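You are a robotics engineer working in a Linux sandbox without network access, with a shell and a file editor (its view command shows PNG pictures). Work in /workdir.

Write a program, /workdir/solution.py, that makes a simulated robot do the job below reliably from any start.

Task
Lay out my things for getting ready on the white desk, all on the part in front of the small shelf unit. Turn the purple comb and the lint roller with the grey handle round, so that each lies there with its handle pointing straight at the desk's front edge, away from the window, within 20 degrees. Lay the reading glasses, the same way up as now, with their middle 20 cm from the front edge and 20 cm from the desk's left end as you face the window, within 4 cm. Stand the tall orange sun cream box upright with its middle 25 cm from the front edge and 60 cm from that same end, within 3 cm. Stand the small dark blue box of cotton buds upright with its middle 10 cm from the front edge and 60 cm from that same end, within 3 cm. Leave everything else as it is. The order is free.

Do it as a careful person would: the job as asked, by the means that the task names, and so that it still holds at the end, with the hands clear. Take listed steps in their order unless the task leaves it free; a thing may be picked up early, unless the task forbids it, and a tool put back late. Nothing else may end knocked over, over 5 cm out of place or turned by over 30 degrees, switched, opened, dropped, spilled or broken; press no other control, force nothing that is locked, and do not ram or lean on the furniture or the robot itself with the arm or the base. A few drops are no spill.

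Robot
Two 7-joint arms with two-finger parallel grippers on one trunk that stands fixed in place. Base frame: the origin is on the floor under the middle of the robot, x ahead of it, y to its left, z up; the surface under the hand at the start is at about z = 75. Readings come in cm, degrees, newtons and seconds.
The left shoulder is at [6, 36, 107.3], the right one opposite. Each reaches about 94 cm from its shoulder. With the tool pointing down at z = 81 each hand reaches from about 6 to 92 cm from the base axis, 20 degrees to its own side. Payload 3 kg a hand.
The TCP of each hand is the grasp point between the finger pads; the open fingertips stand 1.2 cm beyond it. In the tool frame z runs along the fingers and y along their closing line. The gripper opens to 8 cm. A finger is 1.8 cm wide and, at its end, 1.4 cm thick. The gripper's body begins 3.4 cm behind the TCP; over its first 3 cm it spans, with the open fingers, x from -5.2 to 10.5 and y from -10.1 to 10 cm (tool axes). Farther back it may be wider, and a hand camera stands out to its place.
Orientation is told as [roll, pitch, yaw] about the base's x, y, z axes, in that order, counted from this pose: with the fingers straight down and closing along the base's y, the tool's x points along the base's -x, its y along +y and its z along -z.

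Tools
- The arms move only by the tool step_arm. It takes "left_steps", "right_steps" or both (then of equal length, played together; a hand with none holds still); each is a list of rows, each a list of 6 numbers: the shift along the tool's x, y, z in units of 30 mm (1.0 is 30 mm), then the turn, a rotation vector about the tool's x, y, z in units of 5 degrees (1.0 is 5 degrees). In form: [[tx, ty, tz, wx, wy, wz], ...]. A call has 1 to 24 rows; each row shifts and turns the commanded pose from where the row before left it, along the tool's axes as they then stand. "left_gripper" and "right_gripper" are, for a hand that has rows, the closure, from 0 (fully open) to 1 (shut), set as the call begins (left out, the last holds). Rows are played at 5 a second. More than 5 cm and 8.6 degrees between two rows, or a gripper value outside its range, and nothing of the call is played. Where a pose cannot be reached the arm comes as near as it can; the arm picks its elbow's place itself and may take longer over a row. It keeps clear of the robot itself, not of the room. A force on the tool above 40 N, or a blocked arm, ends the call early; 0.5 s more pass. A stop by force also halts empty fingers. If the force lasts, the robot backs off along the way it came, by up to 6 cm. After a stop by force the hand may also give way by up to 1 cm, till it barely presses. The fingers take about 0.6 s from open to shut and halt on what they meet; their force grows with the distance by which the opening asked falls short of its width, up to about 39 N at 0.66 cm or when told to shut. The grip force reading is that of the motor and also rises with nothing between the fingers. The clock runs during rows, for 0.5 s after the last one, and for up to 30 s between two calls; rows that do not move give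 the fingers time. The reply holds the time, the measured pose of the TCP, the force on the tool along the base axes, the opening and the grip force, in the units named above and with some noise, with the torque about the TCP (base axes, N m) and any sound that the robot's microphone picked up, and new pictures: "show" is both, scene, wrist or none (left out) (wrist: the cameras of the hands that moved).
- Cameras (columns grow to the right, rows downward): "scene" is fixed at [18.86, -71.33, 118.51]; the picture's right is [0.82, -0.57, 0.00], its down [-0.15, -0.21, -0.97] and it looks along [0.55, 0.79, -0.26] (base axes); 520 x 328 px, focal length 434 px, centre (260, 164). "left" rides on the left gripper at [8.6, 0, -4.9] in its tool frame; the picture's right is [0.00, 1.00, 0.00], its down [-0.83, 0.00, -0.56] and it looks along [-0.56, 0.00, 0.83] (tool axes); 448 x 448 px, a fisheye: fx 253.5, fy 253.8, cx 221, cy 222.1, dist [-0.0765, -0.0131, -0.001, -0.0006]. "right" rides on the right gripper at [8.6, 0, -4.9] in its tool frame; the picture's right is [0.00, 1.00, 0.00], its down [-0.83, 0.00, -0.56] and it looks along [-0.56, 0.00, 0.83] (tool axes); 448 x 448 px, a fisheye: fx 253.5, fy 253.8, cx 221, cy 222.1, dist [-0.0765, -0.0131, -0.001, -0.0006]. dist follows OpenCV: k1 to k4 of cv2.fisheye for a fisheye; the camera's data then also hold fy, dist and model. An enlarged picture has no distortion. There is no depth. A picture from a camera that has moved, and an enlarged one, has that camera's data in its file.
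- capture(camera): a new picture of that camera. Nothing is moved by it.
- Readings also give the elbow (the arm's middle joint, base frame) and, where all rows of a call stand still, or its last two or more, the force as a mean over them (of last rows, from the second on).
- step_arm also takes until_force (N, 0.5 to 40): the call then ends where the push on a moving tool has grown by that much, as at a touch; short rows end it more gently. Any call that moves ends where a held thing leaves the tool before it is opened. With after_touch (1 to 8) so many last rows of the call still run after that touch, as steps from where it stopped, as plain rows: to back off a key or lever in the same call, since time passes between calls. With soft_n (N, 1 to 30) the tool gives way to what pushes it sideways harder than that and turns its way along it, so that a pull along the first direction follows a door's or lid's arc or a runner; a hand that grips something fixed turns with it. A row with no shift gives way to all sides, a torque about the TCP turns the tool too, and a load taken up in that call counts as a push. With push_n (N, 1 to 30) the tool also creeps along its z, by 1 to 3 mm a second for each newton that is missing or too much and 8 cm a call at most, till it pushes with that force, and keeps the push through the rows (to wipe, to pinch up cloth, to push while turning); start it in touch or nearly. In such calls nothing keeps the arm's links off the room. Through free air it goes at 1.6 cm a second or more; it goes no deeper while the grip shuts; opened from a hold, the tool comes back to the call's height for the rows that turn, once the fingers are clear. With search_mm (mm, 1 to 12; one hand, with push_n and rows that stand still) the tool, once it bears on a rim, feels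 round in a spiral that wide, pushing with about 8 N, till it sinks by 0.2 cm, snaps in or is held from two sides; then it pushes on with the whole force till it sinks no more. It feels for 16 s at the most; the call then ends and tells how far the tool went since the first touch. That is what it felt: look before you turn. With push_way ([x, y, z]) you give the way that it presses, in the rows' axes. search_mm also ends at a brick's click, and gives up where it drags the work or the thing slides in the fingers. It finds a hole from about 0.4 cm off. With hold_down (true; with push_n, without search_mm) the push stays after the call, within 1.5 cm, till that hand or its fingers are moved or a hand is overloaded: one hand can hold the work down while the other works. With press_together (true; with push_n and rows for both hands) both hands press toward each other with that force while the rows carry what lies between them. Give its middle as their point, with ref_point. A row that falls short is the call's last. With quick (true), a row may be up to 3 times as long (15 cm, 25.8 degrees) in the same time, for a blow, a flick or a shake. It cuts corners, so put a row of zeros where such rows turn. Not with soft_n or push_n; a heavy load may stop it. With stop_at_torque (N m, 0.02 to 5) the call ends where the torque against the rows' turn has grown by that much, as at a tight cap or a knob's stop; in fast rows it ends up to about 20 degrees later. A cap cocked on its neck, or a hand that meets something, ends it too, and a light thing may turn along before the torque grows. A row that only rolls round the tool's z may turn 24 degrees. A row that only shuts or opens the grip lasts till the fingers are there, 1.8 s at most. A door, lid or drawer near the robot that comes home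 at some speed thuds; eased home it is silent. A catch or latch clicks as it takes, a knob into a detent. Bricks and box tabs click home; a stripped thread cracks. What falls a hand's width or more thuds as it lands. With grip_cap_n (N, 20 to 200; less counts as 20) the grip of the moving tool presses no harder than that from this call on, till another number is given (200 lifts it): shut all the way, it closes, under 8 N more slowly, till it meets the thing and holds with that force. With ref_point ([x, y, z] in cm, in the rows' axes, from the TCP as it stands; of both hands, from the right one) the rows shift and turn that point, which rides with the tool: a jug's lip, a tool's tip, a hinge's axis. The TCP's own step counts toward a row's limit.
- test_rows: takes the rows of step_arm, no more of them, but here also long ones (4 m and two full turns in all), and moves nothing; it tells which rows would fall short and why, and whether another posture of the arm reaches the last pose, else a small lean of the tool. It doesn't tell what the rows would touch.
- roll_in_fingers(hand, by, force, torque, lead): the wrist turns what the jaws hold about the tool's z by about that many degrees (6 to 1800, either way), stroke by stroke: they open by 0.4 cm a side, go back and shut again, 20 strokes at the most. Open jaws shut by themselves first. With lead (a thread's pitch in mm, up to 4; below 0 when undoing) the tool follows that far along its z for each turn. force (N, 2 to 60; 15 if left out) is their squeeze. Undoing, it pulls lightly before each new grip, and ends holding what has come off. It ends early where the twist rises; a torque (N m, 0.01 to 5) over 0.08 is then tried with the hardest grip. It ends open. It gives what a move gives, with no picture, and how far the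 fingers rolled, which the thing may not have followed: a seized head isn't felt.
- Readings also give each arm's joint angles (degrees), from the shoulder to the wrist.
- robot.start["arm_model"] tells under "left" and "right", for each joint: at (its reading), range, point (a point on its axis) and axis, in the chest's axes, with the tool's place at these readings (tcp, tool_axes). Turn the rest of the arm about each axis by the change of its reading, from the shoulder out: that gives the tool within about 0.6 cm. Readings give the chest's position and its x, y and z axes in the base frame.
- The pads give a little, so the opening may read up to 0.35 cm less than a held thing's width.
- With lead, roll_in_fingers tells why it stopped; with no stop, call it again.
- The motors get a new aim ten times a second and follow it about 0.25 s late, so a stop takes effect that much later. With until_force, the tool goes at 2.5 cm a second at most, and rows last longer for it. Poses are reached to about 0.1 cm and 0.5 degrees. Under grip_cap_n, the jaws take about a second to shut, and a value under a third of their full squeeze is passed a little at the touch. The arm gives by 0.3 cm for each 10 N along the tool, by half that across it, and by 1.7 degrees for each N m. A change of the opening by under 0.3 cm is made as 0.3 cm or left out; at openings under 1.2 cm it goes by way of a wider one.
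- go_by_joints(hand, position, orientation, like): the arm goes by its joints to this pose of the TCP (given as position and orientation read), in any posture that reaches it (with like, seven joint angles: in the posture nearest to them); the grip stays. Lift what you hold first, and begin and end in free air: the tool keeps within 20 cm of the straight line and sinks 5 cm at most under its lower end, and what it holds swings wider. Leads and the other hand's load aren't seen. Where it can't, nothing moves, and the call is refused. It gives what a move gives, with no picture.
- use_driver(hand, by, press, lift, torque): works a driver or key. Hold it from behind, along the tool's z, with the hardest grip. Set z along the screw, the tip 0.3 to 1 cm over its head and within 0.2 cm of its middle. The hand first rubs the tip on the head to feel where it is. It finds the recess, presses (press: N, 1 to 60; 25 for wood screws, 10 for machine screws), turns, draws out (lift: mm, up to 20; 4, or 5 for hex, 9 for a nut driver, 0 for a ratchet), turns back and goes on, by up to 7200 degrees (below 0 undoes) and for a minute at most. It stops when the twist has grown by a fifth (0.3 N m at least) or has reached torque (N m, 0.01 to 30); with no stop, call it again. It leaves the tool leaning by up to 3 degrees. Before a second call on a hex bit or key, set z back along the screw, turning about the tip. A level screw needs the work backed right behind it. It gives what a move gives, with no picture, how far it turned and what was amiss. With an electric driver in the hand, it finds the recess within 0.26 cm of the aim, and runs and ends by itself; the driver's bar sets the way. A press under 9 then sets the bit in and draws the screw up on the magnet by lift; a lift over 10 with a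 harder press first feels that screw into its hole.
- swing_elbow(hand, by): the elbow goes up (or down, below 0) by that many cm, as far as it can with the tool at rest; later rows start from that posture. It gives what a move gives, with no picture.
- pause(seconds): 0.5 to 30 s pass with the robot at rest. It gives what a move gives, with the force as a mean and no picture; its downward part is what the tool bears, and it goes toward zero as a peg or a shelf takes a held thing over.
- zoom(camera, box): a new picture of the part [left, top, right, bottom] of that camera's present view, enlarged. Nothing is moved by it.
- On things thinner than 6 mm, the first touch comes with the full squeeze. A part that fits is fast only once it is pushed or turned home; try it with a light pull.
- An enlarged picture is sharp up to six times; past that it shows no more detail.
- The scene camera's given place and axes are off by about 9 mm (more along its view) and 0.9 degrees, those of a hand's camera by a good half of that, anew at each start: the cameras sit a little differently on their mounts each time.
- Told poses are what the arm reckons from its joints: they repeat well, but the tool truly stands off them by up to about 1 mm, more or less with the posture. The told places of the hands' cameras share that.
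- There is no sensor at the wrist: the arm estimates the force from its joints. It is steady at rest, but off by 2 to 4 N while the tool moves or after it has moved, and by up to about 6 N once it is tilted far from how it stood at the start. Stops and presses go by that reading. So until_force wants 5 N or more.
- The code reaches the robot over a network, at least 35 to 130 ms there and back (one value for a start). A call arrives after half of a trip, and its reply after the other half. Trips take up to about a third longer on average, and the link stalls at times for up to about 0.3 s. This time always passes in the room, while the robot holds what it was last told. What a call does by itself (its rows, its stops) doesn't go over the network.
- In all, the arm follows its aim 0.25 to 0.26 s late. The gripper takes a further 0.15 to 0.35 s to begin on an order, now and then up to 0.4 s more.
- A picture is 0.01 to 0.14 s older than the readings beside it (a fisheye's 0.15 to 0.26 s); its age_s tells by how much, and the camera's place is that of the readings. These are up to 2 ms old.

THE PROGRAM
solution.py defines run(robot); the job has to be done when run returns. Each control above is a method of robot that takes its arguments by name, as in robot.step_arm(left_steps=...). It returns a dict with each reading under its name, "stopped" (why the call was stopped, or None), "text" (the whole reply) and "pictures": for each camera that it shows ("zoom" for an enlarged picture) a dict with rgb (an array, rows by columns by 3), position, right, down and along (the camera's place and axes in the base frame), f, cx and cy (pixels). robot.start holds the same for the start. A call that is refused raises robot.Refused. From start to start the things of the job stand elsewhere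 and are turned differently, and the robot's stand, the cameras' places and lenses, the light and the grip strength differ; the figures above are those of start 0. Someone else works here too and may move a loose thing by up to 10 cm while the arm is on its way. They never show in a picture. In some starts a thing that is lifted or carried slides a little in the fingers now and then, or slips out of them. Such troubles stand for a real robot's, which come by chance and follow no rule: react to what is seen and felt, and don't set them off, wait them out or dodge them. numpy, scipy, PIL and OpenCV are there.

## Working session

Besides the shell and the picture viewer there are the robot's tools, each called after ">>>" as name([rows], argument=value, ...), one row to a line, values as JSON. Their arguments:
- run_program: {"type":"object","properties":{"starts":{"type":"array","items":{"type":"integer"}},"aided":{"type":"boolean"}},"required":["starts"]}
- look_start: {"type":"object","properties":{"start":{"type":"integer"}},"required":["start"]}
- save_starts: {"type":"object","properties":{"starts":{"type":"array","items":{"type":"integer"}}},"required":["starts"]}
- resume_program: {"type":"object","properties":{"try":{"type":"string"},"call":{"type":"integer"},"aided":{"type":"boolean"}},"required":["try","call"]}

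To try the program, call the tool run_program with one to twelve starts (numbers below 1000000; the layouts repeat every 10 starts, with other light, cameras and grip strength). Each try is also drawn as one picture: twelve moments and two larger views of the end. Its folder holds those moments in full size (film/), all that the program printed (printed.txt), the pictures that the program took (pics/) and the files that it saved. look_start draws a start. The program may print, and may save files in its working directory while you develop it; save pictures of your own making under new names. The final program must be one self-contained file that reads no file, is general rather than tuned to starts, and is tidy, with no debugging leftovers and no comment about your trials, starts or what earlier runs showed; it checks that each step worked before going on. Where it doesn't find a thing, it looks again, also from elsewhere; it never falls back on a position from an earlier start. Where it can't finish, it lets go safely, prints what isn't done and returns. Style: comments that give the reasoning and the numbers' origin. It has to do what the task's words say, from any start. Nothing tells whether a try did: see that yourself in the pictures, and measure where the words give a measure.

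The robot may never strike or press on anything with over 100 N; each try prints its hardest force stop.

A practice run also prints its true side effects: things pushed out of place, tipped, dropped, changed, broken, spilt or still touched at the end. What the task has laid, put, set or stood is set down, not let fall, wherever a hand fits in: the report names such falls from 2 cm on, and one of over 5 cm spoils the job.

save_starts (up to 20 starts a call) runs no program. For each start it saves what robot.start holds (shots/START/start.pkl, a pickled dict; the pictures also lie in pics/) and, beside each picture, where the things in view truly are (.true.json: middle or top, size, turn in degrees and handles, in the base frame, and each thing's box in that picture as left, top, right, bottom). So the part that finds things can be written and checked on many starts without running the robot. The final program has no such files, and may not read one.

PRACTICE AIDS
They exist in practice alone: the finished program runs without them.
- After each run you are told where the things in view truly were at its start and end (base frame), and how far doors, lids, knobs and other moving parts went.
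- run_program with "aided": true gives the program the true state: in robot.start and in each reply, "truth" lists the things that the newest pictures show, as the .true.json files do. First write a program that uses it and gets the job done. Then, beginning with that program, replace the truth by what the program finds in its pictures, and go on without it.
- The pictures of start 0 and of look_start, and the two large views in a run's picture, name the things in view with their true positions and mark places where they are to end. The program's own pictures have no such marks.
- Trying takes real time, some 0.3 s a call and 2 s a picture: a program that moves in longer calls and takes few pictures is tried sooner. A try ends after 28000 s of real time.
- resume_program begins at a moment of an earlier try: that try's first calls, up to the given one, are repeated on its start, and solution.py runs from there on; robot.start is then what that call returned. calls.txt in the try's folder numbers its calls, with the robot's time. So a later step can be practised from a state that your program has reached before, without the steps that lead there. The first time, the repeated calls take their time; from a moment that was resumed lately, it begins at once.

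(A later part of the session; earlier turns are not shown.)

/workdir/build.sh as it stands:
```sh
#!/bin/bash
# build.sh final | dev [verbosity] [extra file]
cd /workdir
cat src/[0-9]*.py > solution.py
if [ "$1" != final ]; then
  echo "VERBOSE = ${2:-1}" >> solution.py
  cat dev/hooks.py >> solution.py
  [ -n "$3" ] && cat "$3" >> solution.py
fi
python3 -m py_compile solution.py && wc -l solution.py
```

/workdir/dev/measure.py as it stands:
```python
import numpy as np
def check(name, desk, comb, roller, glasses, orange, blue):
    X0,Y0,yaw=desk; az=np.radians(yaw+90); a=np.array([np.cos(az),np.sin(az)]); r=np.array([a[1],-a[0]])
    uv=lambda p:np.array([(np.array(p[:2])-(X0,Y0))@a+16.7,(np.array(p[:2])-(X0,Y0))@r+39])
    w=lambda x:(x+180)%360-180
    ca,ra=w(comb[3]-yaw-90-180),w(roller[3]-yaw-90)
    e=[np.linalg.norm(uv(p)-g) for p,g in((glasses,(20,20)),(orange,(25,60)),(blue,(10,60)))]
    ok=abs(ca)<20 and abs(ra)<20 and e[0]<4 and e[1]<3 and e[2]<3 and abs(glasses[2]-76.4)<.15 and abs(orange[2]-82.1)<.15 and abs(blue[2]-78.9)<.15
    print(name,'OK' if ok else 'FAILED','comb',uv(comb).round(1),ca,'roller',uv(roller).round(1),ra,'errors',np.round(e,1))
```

>>> resume_program(try="032_start5104", call=143, aided=false)

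```text
start 5104: the program ran to its end; ended at 416 s after 118 calls; force stops 0; side effects: hair clip tipped; hair clip tipped; hair clip was pushed out of place; hair clip was pushed out of place; picture: runs/034_start5104/film.png
truly, at the start (base frame, cm): purple comb middle [65.0, 13.0, 75.2], turned 0.0 degrees; window desk top top [68.5, 5.0, 75.0], turned -90.0 degrees; lint roller middle [60.6, 2.4, 77.6], turned -145.0 degrees; reading glasses middle [85.2, 15.3, 103.9], turned -60.0 degrees; orange sun cream box middle [91.3, 2.3, 97.5], turned -90.0 degrees; blue cotton bud box middle [88.2, 1.4, 94.3], turned -90.0 degrees; white compact middle [87.5, 12.7, 102.1], turned -83.0 degrees; green game counter middle [86.2, 32.2, 95.0], turned -128.0 degrees; purple game counter middle [86.7, 30.3, 94.3], turned -77.0 degrees; pink game counter middle [88.2, 28.9, 94.9], turned -82.0 degrees; clear plastic cup middle [88.3, 30.8, 95.0], turned -90.0 degrees; upper pink drawer middle [89.1, 14.0, 96.8], slid to 0.0 (shut 0.0, open 9.0); spotted pouch middle [95.6, 16.7, 103.8]; blue ballpoint pen middle [89.8, 36.6, 97.4], turned -90.0 degrees; orange pencil middle [90.2, 39.7, 99.5], turned -90.0 degrees; black ballpoint pen middle [91.4, 35.3, 97.9], turned -90.0 degrees
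truly, at the end (base frame, cm): purple comb middle [68.1, 12.6, 75.2], turned -180.0 degrees; window desk top top [68.5, 5.0, 75.0], turned -90.0 degrees; lint roller middle [69.6, -27.6, 77.6], turned 1.0 degrees; reading glasses middle [71.6, 24.1, 76.4], turned -44.0 degrees; orange sun cream box middle [76.7, -16.2, 82.1], turned -89.0 degrees; blue cotton bud box middle [61.6, -16.4, 78.9], turned -89.0 degrees
truly, parts that move: upper pink drawer slides from 0 (shut) to 90 (open) mm: 0 at the start, 0 to 0 on the way, 0 at the end; brown hair clip jaw turns from 0 (shut) to 55 (open) degrees: -0 at the start, -0 to -0 on the way, -0 at the end; black hair clip jaw turns from 0 (shut) to 55 (open) degrees: -0 at the start, -0 to -0 on the way, -0 at the end; black hair clip jaw turns from 0 (shut) to 55 (open) degrees: -0 at the start, -0 to -0 on the way, -0 at the end; lower pink drawer slides from 0 (shut) to 90 (open) mm: 0 at the start, 0 to 0 on the way, 0 at the end; top left organiser drawer slides from 0 (shut) to 85 (open) mm: 0 at the start, 0 to 0 on the way, 0 at the end; middle left organiser drawer slides from 0 (shut) to 85 (open) mm: 0 at the start, 0 to 0 on the way, 0 at the end; bottom left organiser drawer slides from 0 (shut) to 85 (open) mm: 0 at the start, 0 to 0 on the way, 0 at the end
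All five things are laid out.
```

```bash
cd /workdir; ./build.sh final; cmp solution.py runs/033_start5104/solution.py && echo "same as the final file of run 033"; tail -8 solution.py; grep -c -E "open\(|pickle|truth|VERBOSE" solution.py
```

```text
2140 solution.py
same as the final file of run 033

def run(robot):
    job = Job(robot)
    try:
        job.run()
    except Setback as setback:
        print(f"Not done: {setback}")
    job.finish()
0
```

>>> run_program(starts=[7201,7202,7203,7204,7205,7206,7207,7208,7209,7210], aided=false)

```text
start 7201: the program ran to its end; ended at 217 s after 158 calls; force stops 0; side effects: none; picture: runs/035_start7201/film.png
truly, at the start (base frame, cm): purple comb middle [45.8, 54.5, 75.2], turned -96.0 degrees; window desk top top [52.0, 52.0, 75.0], turned -45.0 degrees; lint roller middle [55.1, 46.7, 77.6], turned -135.0 degrees; reading glasses middle [56.5, 71.1, 103.9], turned -15.0 degrees; orange sun cream box middle [69.9, 66.2, 97.5], turned -45.0 degrees; blue cotton bud box middle [68.4, 63.3, 94.3], turned -45.0 degrees
truly, at the end (base frame, cm): purple comb middle [46.2, 56.5, 75.2], turned -135.0 degrees; window desk top top [52.0, 52.0, 75.0], turned -45.0 degrees; lint roller middle [75.9, 29.2, 77.6], turned 46.0 degrees; reading glasses middle [41.3, 67.6, 76.4], turned 45.0 degrees; orange sun cream box middle [72.9, 42.4, 82.1], turned -45.0 degrees; blue cotton bud box middle [62.4, 31.8, 78.9], turned -49.0 degrees; white compact middle [59.9, 70.8, 102.1], turned -38.0 degrees
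truly, parts that move: brown hair clip jaw turns from 0 (shut) to 55 (open) degrees: -0 at the start, -0 to -0 on the way, -0 at the end; upper pink drawer slides from 0 (shut) to 90 (open) mm: 0 at the start, 0 to 0 on the way, 0 at the end; black hair clip jaw turns from 0 (shut) to 55 (open) degrees: -0 at the start, -0 to -0 on the way, -0 at the end; black hair clip jaw turns from 0 (shut) to 55 (open) degrees: -0 at the start, -0 to -0 on the way, -0 at the end; black hair clip jaw turns from 0 (shut) to 55 (open) degrees: -0 at the start, -0 to -0 on the way, -0 at the end; middle right organiser drawer slides from 0 (shut) to 85 (open) mm: 0 at the start, 0 to 0 on the way, 0 at the end; top right organiser drawer slides from 0 (shut) to 85 (open) mm: 0 at the start, 0 to 0 on the way, 0 at the end; bottom right organiser drawer slides from 0 (shut) to 85 (open) mm: 0 at the start, 0 to 0 on the way, 0 at the end
All five things are laid out.

start 7202: the program ran to its end; ended at 253 s after 167 calls; force stops 0; side effects: none; picture: runs/035_start7202/film.png
truly, at the start (base frame, cm): purple comb middle [70.4, 6.5, 75.2], turned -22.0 degrees; window desk top top [68.5, 0.0, 75.0], turned -90.0 degrees; lint roller middle [67.7, -3.4, 77.6], turned -163.0 degrees; reading glasses middle [85.2, 10.3, 103.9], turned -60.0 degrees; orange sun cream box middle [91.2, -2.7, 97.5], turned -90.0 degrees; blue cotton bud box middle [88.1, -3.6, 94.3], turned -90.0 degrees; white compact middle [87.5, 7.7, 102.1], turned -83.0 degrees; green game counter middle [86.2, 27.2, 95.0], turned -128.0 degrees; purple game counter middle [86.7, 25.3, 94.3], turned -77.0 degrees; pink game counter middle [88.2, 23.9, 94.9], turned -82.0 degrees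; clear plastic cup middle [88.3, 25.8, 95.0], turned -90.0 degrees; orange pencil middle [90.2, 34.7, 99.5], turned -90.0 degrees; blue ballpoint pen middle [89.8, 31.6, 97.4], turned -90.0 degrees; pink game counter middle [88.0, 24.2, 93.2], turned -82.0 degrees; pink game counter middle [89.8, 24.7, 95.2], turned -88.0 degrees; black ballpoint pen middle [89.7, 33.0, 96.8], turned -90.0 degrees
truly, at the end (base frame, cm): purple comb middle [68.1, 8.1, 75.2], turned -180.0 degrees; window desk top top [68.5, 0.0, 75.0], turned -90.0 degrees; lint roller middle [69.3, -32.3, 77.6], turned 0.0 degrees; reading glasses middle [72.0, 19.2, 76.4], turned -44.0 degrees; orange sun cream box middle [76.6, -20.7, 82.1], turned -89.0 degrees; blue cotton bud box middle [61.7, -20.8, 78.9], turned -95.0 degrees
truly, parts that move: brown hair clip jaw turns from 0 (shut) to 55 (open) degrees: -0 at the start, -0 to -0 on the way, -0 at the end; upper pink drawer slides from 0 (shut) to 90 (open) mm: 0 at the start, 0 to 0 on the way, 0 at the end; black hair clip jaw turns from 0 (shut) to 55 (open) degrees: -0 at the start, -0 to -0 on the way, -0 at the end; black hair clip jaw turns from 0 (shut) to 55 (open) degrees: -0 at the start, -0 to -0 on the way, -0 at the end; lower pink drawer slides from 0 (shut) to 90 (open) mm: 0 at the start, 0 to 0 on the way, 0 at the end; top left organiser drawer slides from 0 (shut) to 85 (open) mm: 0 at the start, 0 to 0 on the way, 0 at the end; middle left organiser drawer slides from 0 (shut) to 85 (open) mm: 0 at the start, 0 to 0 on the way, 0 at the end; bottom left organiser drawer slides from 0 (shut) to 85 (open) mm: 0 at the start, 0 to 0 on the way, 0 at the end
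All five things are laid out.

start 7203: the program ran to its end; ended at 287 s after 188 calls; force stops 0; side effects: none; picture: runs/035_start7203/film.png
truly, at the start (base frame, cm): purple comb middle [57.9, 9.0, 75.2], turned -85.0 degrees; window desk top top [63.5, 0.0, 75.0], turned -90.0 degrees; lint roller middle [57.3, -9.7, 77.6], turned 28.0 degrees; reading glasses middle [80.2, 10.3, 103.9], turned -60.0 degrees; orange sun cream box middle [86.3, -2.7, 97.5], turned -90.0 degrees; blue cotton bud box middle [83.2, -3.6, 94.3], turned -90.0 degrees; orange pencil middle [85.2, 34.7, 99.5], turned -90.0 degrees; green game counter middle [81.2, 27.2, 95.0], turned -128.0 degrees; white compact middle [82.4, 7.7, 102.1], turned -83.0 degrees; blue ballpoint pen middle [84.8, 31.6, 97.4], turned -90.0 degrees; black ballpoint pen middle [86.4, 30.3, 97.9], turned -90.0 degrees; black ballpoint pen middle [84.7, 33.0, 96.8], turned -90.0 degrees; purple game counter middle [81.7, 25.3, 94.3], turned -77.0 degrees; clear plastic cup middle [83.3, 25.9, 95.0], turned -90.0 degrees; pink game counter middle [83.2, 24.0, 94.9], turned -82.0 degrees; nail polish cap middle [83.7, -10.3, 96.6], turned -90.0 degrees
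truly, at the end (base frame, cm): purple comb middle [63.2, 7.7, 75.2], turned 179.0 degrees; window desk top top [63.5, 0.0, 75.0], turned -90.0 degrees; lint roller middle [64.6, -32.6, 77.6], turned -1.0 degrees; reading glasses middle [67.1, 18.9, 76.4], turned -24.0 degrees; orange sun cream box middle [71.6, -21.3, 82.1], turned -91.0 degrees; blue cotton bud box middle [56.8, -21.5, 78.9], turned -94.0 degrees
truly, parts that move: black hair clip jaw turns from 0 (shut) to 55 (open) degrees: -0 at the start, -0 to -0 on the way, -0 at the end; brown hair clip jaw turns from 0 (shut) to 55 (open) degrees: -0 at the start, -0 to -0 on the way, -0 at the end; upper pink drawer slides from 0 (shut) to 90 (open) mm: 0 at the start, 0 to 0 on the way, 0 at the end; black hair clip jaw turns from 0 (shut) to 55 (open) degrees: -0 at the start, -0 to -0 on the way, -0 at the end; black hair clip jaw turns from 0 (shut) to 55 (open) degrees: -0 at the start, -0 to -0 on the way, -0 at the end; bottom centre organiser drawer slides from 0 (shut) to 85 (open) mm: 0 at the start, 0 to 0 on the way, 0 at the end; middle right organiser drawer slides from 0 (shut) to 85 (open) mm: 0 at the start, 0 to 0 on the way, 0 at the end; top right organiser drawer slides from 0 (shut) to 85 (open) mm: 0 at the start, 0 to 0 on the way, 0 at the end
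lint roller: the right hand fell short by 0.1 cm (stopped in row 5 (right hand): the held thing left the tool; the commanded pose is now the measured one)
All five things are laid out.

start 7204: the program ran to its end; ended at 292 s after 196 calls; force stops 0; side effects: none; picture: runs/035_start7204/film.png
truly, at the start (base frame, cm): purple comb middle [65.0, 13.0, 75.2], turned 0.0 degrees; window desk top top [68.5, 5.0, 75.0], turned -90.0 degrees; lint roller middle [60.6, 2.4, 77.6], turned -145.0 degrees; reading glasses middle [85.2, 15.3, 103.9], turned -60.0 degrees; orange sun cream box middle [91.3, 2.3, 97.5], turned -90.0 degrees; blue cotton bud box middle [88.2, 1.4, 94.3], turned -90.0 degrees; green game counter middle [86.2, 32.2, 95.0], turned -128.0 degrees; purple game counter middle [86.7, 30.3, 94.3], turned -77.0 degrees; white compact middle [87.4, 12.7, 102.1], turned -83.0 degrees; orange pencil middle [90.2, 39.7, 99.5], turned -90.0 degrees; pink game counter middle [88.2, 29.0, 94.9], turned -82.0 degrees; clear plastic cup middle [88.3, 30.9, 95.0], turned -90.0 degrees; blue ballpoint pen middle [89.8, 36.6, 97.4], turned -90.0 degrees; yellow game counter middle [88.4, 32.7, 94.6], turned -82.0 degrees; black ballpoint pen middle [89.7, 38.0, 96.8], turned -90.0 degrees; pink game counter middle [88.0, 29.2, 93.2], turned -82.0 degrees
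truly, at the end (base frame, cm): purple comb middle [67.8, 12.5, 75.2], turned -179.0 degrees; window desk top top [68.5, 5.0, 75.0], turned -90.0 degrees; lint roller middle [69.7, -27.9, 77.6], turned 0.0 degrees; reading glasses middle [71.3, 24.0, 76.4], turned -43.0 degrees; orange sun cream box middle [76.9, -16.4, 82.1], turned -89.0 degrees; blue cotton bud box middle [62.0, -16.6, 78.9], turned -93.0 degrees
truly, parts that move: brown hair clip jaw turns from 0 (shut) to 55 (open) degrees: -0 at the start, -0 to -0 on the way, -0 at the end; upper pink drawer slides from 0 (shut) to 90 (open) mm: 0 at the start, 0 to 0 on the way, 0 at the end; black hair clip jaw turns from 0 (shut) to 55 (open) degrees: -0 at the start, -0 to -0 on the way, -0 at the end; black hair clip jaw turns from 0 (shut) to 55 (open) degrees: -0 at the start, -0 to -0 on the way, -0 at the end; lower pink drawer slides from 0 (shut) to 90 (open) mm: 0 at the start, 0 to 0 on the way, 0 at the end; brown binder clip jaw turns from 0 (shut) to 35 (open) degrees: -0 at the start, -0 to -0 on the way, -0 at the end; black hair clip jaw turns from 0 (shut) to 55 (open) degrees: -0 at the start, -0 to -0 on the way, -0 at the end; middle right organiser drawer slides from 0 (shut) to 85 (open) mm: 0 at the start, 0 to 0 on the way, 0 at the end
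lint roller: the right arm was stopped: stopped (right hand): the held thing left the tool; the commanded pose is now the measured one
All five things are laid out.

start 7205: the program ran to its end; ended at 269 s after 190 calls; force stops 0; side effects: none; picture: runs/035_start7205/film.png
truly, at the start (base frame, cm): purple comb middle [66.0, 2.1, 75.2], turned 25.0 degrees; window desk top top [68.5, -5.0, 75.0], turned -90.0 degrees; lint roller middle [69.7, -15.7, 77.6], turned 122.0 degrees; reading glasses middle [85.2, 5.3, 103.9], turned -60.0 degrees; orange sun cream box middle [91.3, -7.7, 97.5], turned -90.0 degrees; blue cotton bud box middle [88.2, -8.6, 94.3], turned -90.0 degrees; nail polish cap middle [88.7, -15.3, 96.6], turned -90.0 degrees; white deodorant cap middle [95.9, -18.6, 101.4], turned -90.0 degrees; purple notebook middle [93.1, -33.5, 94.1], turned -88.0 degrees; black hair clip jaw middle [86.2, -14.9, 91.7], turned to -0.0 degrees (shut 0.0, open 55.0); cream notebook middle [92.7, -33.1, 93.1], turned -91.0 degrees; black notebook middle [92.3, -32.7, 91.9], turned -89.0 degrees; dark nail polish middle [88.7, -15.3, 93.2], turned -90.0 degrees; teal powder cap middle [96.1, -13.4, 103.3], turned -90.0 degrees
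truly, at the end (base frame, cm): purple comb middle [67.5, 2.5, 75.2], turned -179.0 degrees; window desk top top [68.5, -5.0, 75.0], turned -90.0 degrees; lint roller middle [68.8, -37.9, 77.6], turned 0.0 degrees; reading glasses middle [71.4, 13.6, 76.4], turned -44.0 degrees; orange sun cream box middle [76.3, -26.3, 82.1], turned -90.0 degrees; blue cotton bud box middle [60.9, -26.3, 78.9], turned -92.0 degrees
truly, parts that move: black hair clip jaw turns from 0 (shut) to 55 (open) degrees: -0 at the start, -0 to -0 on the way, -0 at the end; brown hair clip jaw turns from 0 (shut) to 55 (open) degrees: -0 at the start, -0 to -0 on the way, -0 at the end; upper pink drawer slides from 0 (shut) to 90 (open) mm: 0 at the start, 0 to 0 on the way, 0 at the end; black hair clip jaw turns from 0 (shut) to 55 (open) degrees: -0 at the start, -0 to -0 on the way, -0 at the end; black hair clip jaw turns from 0 (shut) to 55 (open) degrees: -0 at the start, -0 to -0 on the way, -0 at the end; top centre organiser drawer slides from 0 (shut) to 85 (open) mm: 0 at the start, 0 to 0 on the way, 0 at the end; top right organiser drawer slides from 0 (shut) to 85 (open) mm: 0 at the start, 0 to 0 on the way, 0 at the end; brown binder clip jaw turns from 0 (shut) to 35 (open) degrees: -0 at the start, -0 to -0 on the way, -0 at the end
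purple comb: the right arm was stopped: stopped (right hand): the held thing left the tool; the commanded pose is now the measured one
All five things are laid out.

start 7206: the program ran to its end; ended at 240 s after 164 calls; force stops 0; side effects: none; picture: runs/035_start7206/film.png
truly, at the start (base frame, cm): purple comb middle [62.0, 4.8, 75.2], turned 32.0 degrees; window desk top top [68.5, -5.0, 75.0], turned -90.0 degrees; lint roller middle [62.8, -9.8, 77.6], turned -147.0 degrees; reading glasses middle [85.2, 5.3, 103.9], turned -60.0 degrees; orange sun cream box middle [91.2, -7.7, 97.5], turned -90.0 degrees; blue cotton bud box middle [88.1, -8.6, 94.3], turned -90.0 degrees; white compact middle [87.4, 2.7, 102.1], turned -83.0 degrees
truly, at the end (base frame, cm): purple comb middle [67.9, 2.9, 75.2], turned -180.0 degrees; window desk top top [68.5, -5.0, 75.0], turned -90.0 degrees; lint roller middle [69.7, -37.7, 77.6], turned 1.0 degrees; reading glasses middle [72.2, 13.8, 76.4], turned -44.0 degrees; orange sun cream box middle [76.7, -26.1, 82.1], turned -89.0 degrees; blue cotton bud box middle [62.1, -26.2, 78.9], turned -94.0 degrees
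truly, parts that move: brown hair clip jaw turns from 0 (shut) to 55 (open) degrees: -0 at the start, -0 to -0 on the way, -0 at the end; upper pink drawer slides from 0 (shut) to 90 (open) mm: 0 at the start, 0 to 0 on the way, 0 at the end; black hair clip jaw turns from 0 (shut) to 55 (open) degrees: -0 at the start, -0 to -0 on the way, -0 at the end; black hair clip jaw turns from 0 (shut) to 55 (open) degrees: -0 at the start, -0 to -0 on the way, -0 at the end; lower pink drawer slides from 0 (shut) to 90 (open) mm: 0 at the start, 0 to 0 on the way, 0 at the end; bottom left organiser drawer slides from 0 (shut) to 85 (open) mm: 0 at the start, 0 to 0 on the way, 0 at the end; middle left organiser drawer slides from 0 (shut) to 85 (open) mm: 0 at the start, 0 to 0 on the way, 0 at the end; middle right organiser drawer slides from 0 (shut) to 85 (open) mm: 0 at the start, 0 to 0 on the way, 0 at the end
All five things are laid out.

start 7207: the program ran to its end; ended at 317 s after 214 calls; force stops 0; side effects: none; picture: runs/035_start7207/film.png
truly, at the start (base frame, cm): purple comb middle [60.0, 8.0, 75.2], turned 0.0 degrees; window desk top top [63.5, 0.0, 75.0], turned -90.0 degrees; lint roller middle [63.3, -3.7, 77.6], turned -48.0 degrees; reading glasses middle [80.2, 10.3, 103.9], turned -60.0 degrees; orange sun cream box middle [86.2, -2.7, 97.5], turned -90.0 degrees; blue cotton bud box middle [83.1, -3.6, 94.3], turned -90.0 degrees; white compact middle [82.5, 7.7, 102.1], turned -83.0 degrees; green game counter middle [81.2, 27.2, 95.0], turned -128.0 degrees; nail polish cap middle [83.7, -10.3, 96.6], turned -90.0 degrees; purple game counter middle [81.7, 25.3, 94.3], turned -77.0 degrees; pink game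 counter middle [83.2, 24.0, 94.9], turned -82.0 degrees; black hair clip jaw middle [81.2, -9.9, 91.7], turned to -0.0 degrees (shut 0.0, open 55.0); clear plastic cup middle [83.3, 25.8, 95.0], turned -90.0 degrees; pink game counter middle [83.0, 24.2, 93.2], turned -82.0 degrees; blue ballpoint pen middle [84.8, 31.6, 97.4], turned -90.0 degrees; orange pencil middle [85.2, 34.7, 99.5], turned -90.0 degrees
truly, at the end (base frame, cm): purple comb middle [62.8, 8.3, 75.2], turned -180.0 degrees; window desk top top [63.5, 0.0, 75.0], turned -90.0 degrees; lint roller middle [64.8, -32.1, 77.6], turned 0.0 degrees; reading glasses middle [66.6, 19.4, 76.4], turned -24.0 degrees; orange sun cream box middle [71.7, -20.7, 82.1], turned -89.0 degrees; blue cotton bud box middle [56.9, -20.8, 78.9], turned -92.0 degrees
truly, parts that move: black hair clip jaw turns from 0 (shut) to 55 (open) degrees: -0 at the start, -0 to -0 on the way, -0 at the end; brown hair clip jaw turns from 0 (shut) to 55 (open) degrees: -0 at the start, -0 to -0 on the way, -0 at the end; upper pink drawer slides from 0 (shut) to 90 (open) mm: 0 at the start, 0 to 0 on the way, 0 at the end; black hair clip jaw turns from 0 (shut) to 55 (open) degrees: -0 at the start, -0 to -0 on the way, -0 at the end; black hair clip jaw turns from 0 (shut) to 55 (open) degrees: -0 at the start, -0 to -0 on the way, -0 at the end; lower pink drawer slides from 0 (shut) to 90 (open) mm: 0 at the start, 0 to 0 on the way, 0 at the end; top left organiser drawer slides from 0 (shut) to 85 (open) mm: 0 at the start, 0 to 0 on the way, 0 at the end; middle left organiser drawer slides from 0 (shut) to 85 (open) mm: 0 at the start, 0 to 0 on the way, 0 at the end
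lint roller: the right arm was stopped: stopped (right hand): the held thing left the tool; the commanded pose is now the measured one
purple comb: the left hand fell short by 0.5 cm (stopped in row 5 (left hand): the held thing left the tool; the commanded pose is now the measured one)
All five things are laid out.

start 7208: the program ran to its end; ended at 236 s after 158 calls; force stops 0; side effects: none; picture: runs/035_start7208/film.png
truly, at the start (base frame, cm): purple comb middle [55.5, 10.1, 75.2], turned 154.0 degrees; window desk top top [63.5, 0.0, 75.0], turned -90.0 degrees; lint roller middle [62.0, -6.0, 77.6], turned 180.0 degrees; reading glasses middle [80.2, 10.3, 103.9], turned -60.0 degrees; orange sun cream box middle [86.2, -2.7, 97.5], turned -90.0 degrees; blue cotton bud box middle [83.1, -3.6, 94.3], turned -90.0 degrees; white compact middle [82.5, 7.7, 102.1], turned -83.0 degrees; green game counter middle [81.2, 27.2, 95.0], turned -128.0 degrees; purple game counter middle [81.7, 25.3, 94.3], turned -77.0 degrees; pink game counter middle [83.2, 24.0, 94.9], turned -82.0 degrees; clear plastic cup middle [83.3, 25.8, 95.0], turned -90.0 degrees; orange pencil middle [85.2, 34.7, 99.5], turned -90.0 degrees; blue ballpoint pen middle [84.8, 31.6, 97.4], turned -90.0 degrees; pink game counter middle [83.0, 24.2, 93.2], turned -82.0 degrees; black ballpoint pen middle [86.4, 30.3, 97.9], turned -90.0 degrees; black ballpoint pen middle [84.7, 33.0, 96.8], turned -90.0 degrees
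truly, at the end (base frame, cm): purple comb middle [63.1, 7.5, 75.2], turned -180.0 degrees; window desk top top [63.5, 0.0, 75.0], turned -90.0 degrees; lint roller middle [65.1, -32.9, 77.6], turned 0.0 degrees; reading glasses middle [66.4, 18.9, 76.4], turned -23.0 degrees; orange sun cream box middle [71.9, -21.3, 82.1], turned -91.0 degrees; blue cotton bud box middle [56.7, -21.6, 78.9], turned -94.0 degrees
truly, parts that move: brown hair clip jaw turns from 0 (shut) to 55 (open) degrees: -0 at the start, -0 to -0 on the way, -0 at the end; upper pink drawer slides from 0 (shut) to 90 (open) mm: 0 at the start, 0 to 0 on the way, 0 at the end; black hair clip jaw turns from 0 (shut) to 55 (open) degrees: -0 at the start, -0 to -0 on the way, -0 at the end; black hair clip jaw turns from 0 (shut) to 55 (open) degrees: -0 at the start, -0 to -0 on the way, -0 at the end; brown binder clip jaw turns from 0 (shut) to 35 (open) degrees: -0 at the start, -0 to -0 on the way, -0 at the end; middle right organiser drawer slides from 0 (shut) to 85 (open) mm: 0 at the start, 0 to 0 on the way, 0 at the end; top right organiser drawer slides from 0 (shut) to 85 (open) mm: 0 at the start, 0 to 0 on the way, 0 at the end; black hair clip jaw turns from 0 (shut) to 55 (open) degrees: -0 at the start, -0 to -0 on the way, -0 at the end
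All five things are laid out.

start 7209: the program ran to its end; ended at 350 s after 219 calls; force stops 0; side effects: none; picture: runs/035_start7209/film.png
truly, at the start (base frame, cm): purple comb middle [62.2, 2.0, 75.2], turned 58.0 degrees; window desk top top [63.5, -5.0, 75.0], turned -90.0 degrees; lint roller middle [63.7, -12.4, 77.6], turned -176.0 degrees; reading glasses middle [80.2, 5.3, 103.9], turned -60.0 degrees; orange sun cream box middle [86.2, -7.7, 97.5], turned -90.0 degrees; blue cotton bud box middle [83.1, -8.6, 94.3], turned -90.0 degrees; white compact middle [82.4, 2.7, 102.1], turned -83.0 degrees; upper pink drawer middle [84.0, 4.0, 96.8], slid to 0.0 (shut 0.0, open 9.0); spotted pouch middle [90.6, 6.7, 103.8]; purple game counter middle [81.7, 20.3, 94.3], turned -77.0 degrees; pink mini chest middle [85.5, 4.0, 95.9], turned -90.0 degrees; pink game counter middle [83.2, 19.0, 94.9], turned -82.0 degrees; clear plastic cup middle [83.3, 20.8, 95.0], turned -90.0 degrees; lotion cap middle [91.2, -4.3, 108.0], turned -90.0 degrees; pink game counter middle [84.8, 19.7, 95.2], turned -88.0 degrees; pink game counter middle [83.0, 19.2, 93.2], turned -82.0 degrees
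truly, at the end (base frame, cm): purple comb middle [62.8, 3.0, 75.2], turned -179.0 degrees; window desk top top [63.5, -5.0, 75.0], turned -90.0 degrees; lint roller middle [65.2, -37.4, 77.6], turned 0.0 degrees; reading glasses middle [66.5, 14.2, 76.4], turned 1.0 degrees; orange sun cream box middle [72.6, -25.8, 82.1], turned -91.0 degrees; blue cotton bud box middle [57.1, -26.0, 78.9], turned -94.0 degrees
truly, parts that move: upper pink drawer slides from 0 (shut) to 90 (open) mm: 0 at the start, 0 to 0 on the way, 0 at the end; black hair clip jaw turns from 0 (shut) to 55 (open) degrees: -0 at the start, -0 to -0 on the way, -0 at the end; brown hair clip jaw turns from 0 (shut) to 55 (open) degrees: -0 at the start, -0 to -0 on the way, -0 at the end; black hair clip jaw turns from 0 (shut) to 55 (open) degrees: -0 at the start, -0 to -0 on the way, -0 at the end; black hair clip jaw turns from 0 (shut) to 55 (open) degrees: -0 at the start, -0 to -0 on the way, -0 at the end; black binder clip jaw turns from 0 (shut) to 35 (open) degrees: -0 at the start, -0 to -0 on the way, -0 at the end; middle right organiser drawer slides from 0 (shut) to 85 (open) mm: 0 at the start, 0 to 0 on the way, 0 at the end; top right organiser drawer slides from 0 (shut) to 85 (open) mm: 0 at the start, 0 to 0 on the way, 0 at the end
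purple comb: the fingers have missed it
reading glasses: the left hand fell short by 0.3 cm (stopped in row 6 (left hand): the held thing left the tool; the commanded pose is now the measured one)
All five things are laid out.

start 7210: the program ran to its end; ended at 239 s after 166 calls; force stops 0; side effects: none; picture: runs/035_start7210/film.png
truly, at the start (base frame, cm): purple comb middle [63.9, 12.5, 75.2], turned -36.0 degrees; window desk top top [68.5, 5.0, 75.0], turned -90.0 degrees; lint roller middle [62.8, -6.5, 77.6], turned 115.0 degrees; reading glasses middle [85.2, 15.3, 103.9], turned -60.0 degrees; orange sun cream box middle [91.3, 2.3, 97.5], turned -90.0 degrees; blue cotton bud box middle [88.2, 1.4, 94.3], turned -90.0 degrees; white compact middle [87.5, 12.7, 102.1], turned -83.0 degrees; green game counter middle [86.2, 32.2, 95.0], turned -128.0 degrees; purple game counter middle [86.7, 30.3, 94.3], turned -77.0 degrees; pink game counter middle [88.2, 28.9, 94.9], turned -82.0 degrees; clear plastic cup middle [88.3, 30.8, 95.0], turned -90.0 degrees; upper pink drawer middle [89.1, 14.0, 96.8], slid to 0.0 (shut 0.0, open 9.0); pink game counter middle [88.0, 29.2, 93.2], turned -82.0 degrees; pink game counter middle [89.8, 29.7, 95.2], turned -88.0 degrees; yellow game counter middle [87.3, 29.8, 91.9], turned -89.0 degrees; blue ballpoint pen middle [89.8, 36.6, 97.4], turned -90.0 degrees
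truly, at the end (base frame, cm): purple comb middle [67.6, 13.0, 75.2], turned -180.0 degrees; window desk top top [68.5, 5.0, 75.0], turned -90.0 degrees; lint roller middle [69.3, -27.5, 77.6], turned 0.0 degrees; reading glasses middle [71.5, 23.9, 76.4], turned -43.0 degrees; orange sun cream box middle [76.4, -15.9, 82.1], turned -91.0 degrees; blue cotton bud box middle [61.3, -16.2, 78.9], turned -95.0 degrees
truly, parts that move: upper pink drawer slides from 0 (shut) to 90 (open) mm: 0 at the start, 0 to 0 on the way, 0 at the end; brown hair clip jaw turns from 0 (shut) to 55 (open) degrees: -0 at the start, -0 to -0 on the way, -0 at the end; black hair clip jaw turns from 0 (shut) to 55 (open) degrees: -0 at the start, -0 to -0 on the way, -0 at the end; black hair clip jaw turns from 0 (shut) to 55 (open) degrees: -0 at the start, -0 to -0 on the way, -0 at the end; black hair clip jaw turns from 0 (shut) to 55 (open) degrees: -0 at the start, -0 to -0 on the way, -0 at the end; brown binder clip jaw turns from 0 (shut) to 35 (open) degrees: -0 at the start, -0 to -0 on the way, -0 at the end; black binder clip jaw turns from 0 (shut) to 35 (open) degrees: -0 at the start, -0 to -0 on the way, -0 at the end; middle right organiser drawer slides from 0 (shut) to 85 (open) mm: 0 at the start, 0 to 0 on the way, 0 at the end
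All five things are laid out.
```

```bash
cd /workdir; python3 - <<'E'
import sys; sys.path.insert(0,'dev')
from measure import check
check(5104,(68.5,5,-90),(67.9,12.6,75.2,-180),(69.6,-27.8,77.6,0),(72.4,23.3,76.4),(76.6,-16.4,82.1),(61.4,-16.3,78.9))
check(7201,(52,52,-45),(46.2,56.5,75.2,-135),(75.9,29.2,77.6,46),(41.3,67.6,76.4),(72.9,42.4,82.1),(62.4,31.8,78.9))
check(7202,(68.5,0,-90),(68.1,8.1,75.2,-180),(69.3,-32.3,77.6,0),(72,19.2,76.4),(76.6,-20.7,82.1),(61.7,-20.8,78.9))
check(7203,(63.5,0,-90),(63.2,7.7,75.2,179),(64.6,-32.6,77.6,-1),(67.1,18.9,76.4),(71.6,-21.3,82.1),(56.8,-21.5,78.9))
check(7204,(68.5,5,-90),(67.8,12.5,75.2,-179),(69.7,-27.9,77.6,0),(71.3,24,76.4),(76.9,-16.4,82.1),(62,-16.6,78.9))
check(7205,(68.5,-5,-90),(67.5,2.5,75.2,-179),(68.8,-37.9,77.6,0),(71.4,13.6,76.4),(76.3,-26.3,82.1),(60.9,-26.3,78.9))
check(7206,(68.5,-5,-90),(67.9,2.9,75.2,-180),(69.7,-37.7,77.6,1),(72.2,13.8,76.4),(76.7,-26.1,82.1),(62.1,-26.2,78.9))
check(7207,(63.5,0,-90),(62.8,8.3,75.2,-180),(64.8,-32.1,77.6,0),(66.6,19.4,76.4),(71.7,-20.7,82.1),(56.9,-20.8,78.9))
check(7208,(63.5,0,-90),(63.1,7.5,75.2,-180),(65.1,-32.9,77.6,0),(66.4,18.9,76.4),(71.9,-21.3,82.1),(56.7,-21.6,78.9))
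check(7209,(63.5,-5,-90),(62.8,3,75.2,-179),(65.2,-37.4,77.6,0),(66.5,14.2,76.4),(72.6,-25.8,82.1),(57.1,-26,78.9))
check(7210,(68.5,5,-90),(67.6,13,75.2,-180),(69.3,-27.5,77.6,0),(71.5,23.9,76.4),(76.4,-15.9,82.1),(61.3,-16.2,78.9))
from PIL import Image, ImageDraw
import glob
im=Image.new('RGB',(1280,800))
for k,s in enumerate((7203,7205,7207,7209)):
    p=Image.open(sorted(glob.glob(f'/workdir/runs/035_start{s}/film/11_*.png'))[0]).convert('RGB')
    ImageDraw.Draw(p).text((4,386),str(s),fill=(255,0,0)); im.paste(p,(k%2*640,k//2*400))
im.save('/workdir/view/m35.png')
E
cmp solution.py runs/035_start7210/solution.py && echo same file
```

```text
5104 OK comb [16.1 31.4] 0 roller [17.8 71.8] 0 errors [0.9 0.4 0.5]
7201 OK comb [15.8 31.7] 0 roller [17.5 72. ] 1 errors [0.4 0.6 0.7]
7202 OK comb [16.3 30.9] 0 roller [17.5 71.3] 0 errors [0.3 0.4 0.2]
7203 OK comb [16.4 31.3] -1 roller [17.8 71.6] -1 errors [0.3 0.4 0.5]
7204 OK comb [16.  31.5] 1 roller [17.9 71.9] 0 errors [0.5 0.4 0.6]
7205 OK comb [15.7 31.5] 1 roller [17.  71.9] 0 errors [0.6 0.6 0.9]
7206 OK comb [16.1 31.1] 0 roller [17.9 71.7] 1 errors [0.4 0.1 0.4]
7207 OK comb [16.  30.7] 0 roller [18.  71.1] 0 errors [0.4 0.3 0.2]
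7208 OK comb [16.3 31.5] 0 roller [18.3 71.9] 0 errors [0.4 0.3 0.6]
7209 OK comb [16. 31.] 1 roller [18.4 71.4] 0 errors [0.4 0.8 0.3]
7210 OK comb [15.8 31. ] 0 roller [17.5 71.5] 0 errors [0.3 0.4 0.5]
same file
```

View /workdir/view/m35.png

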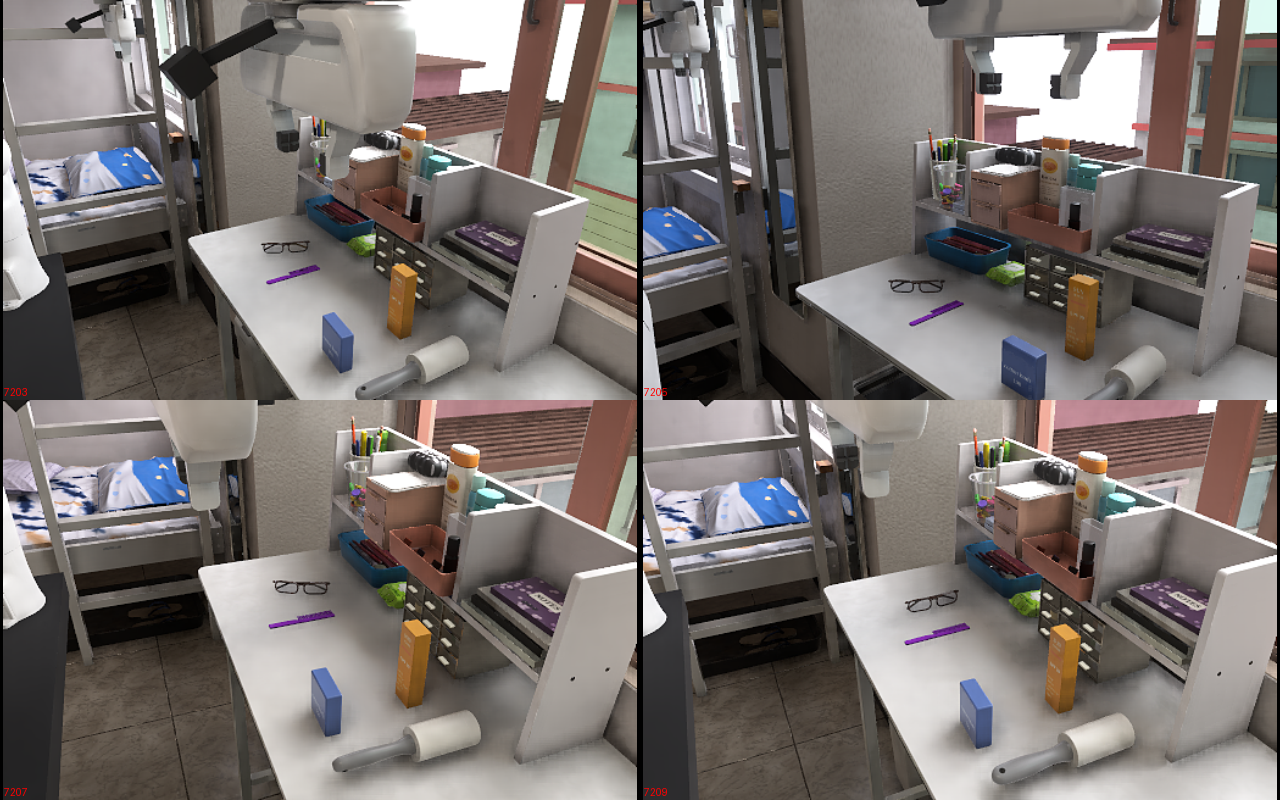

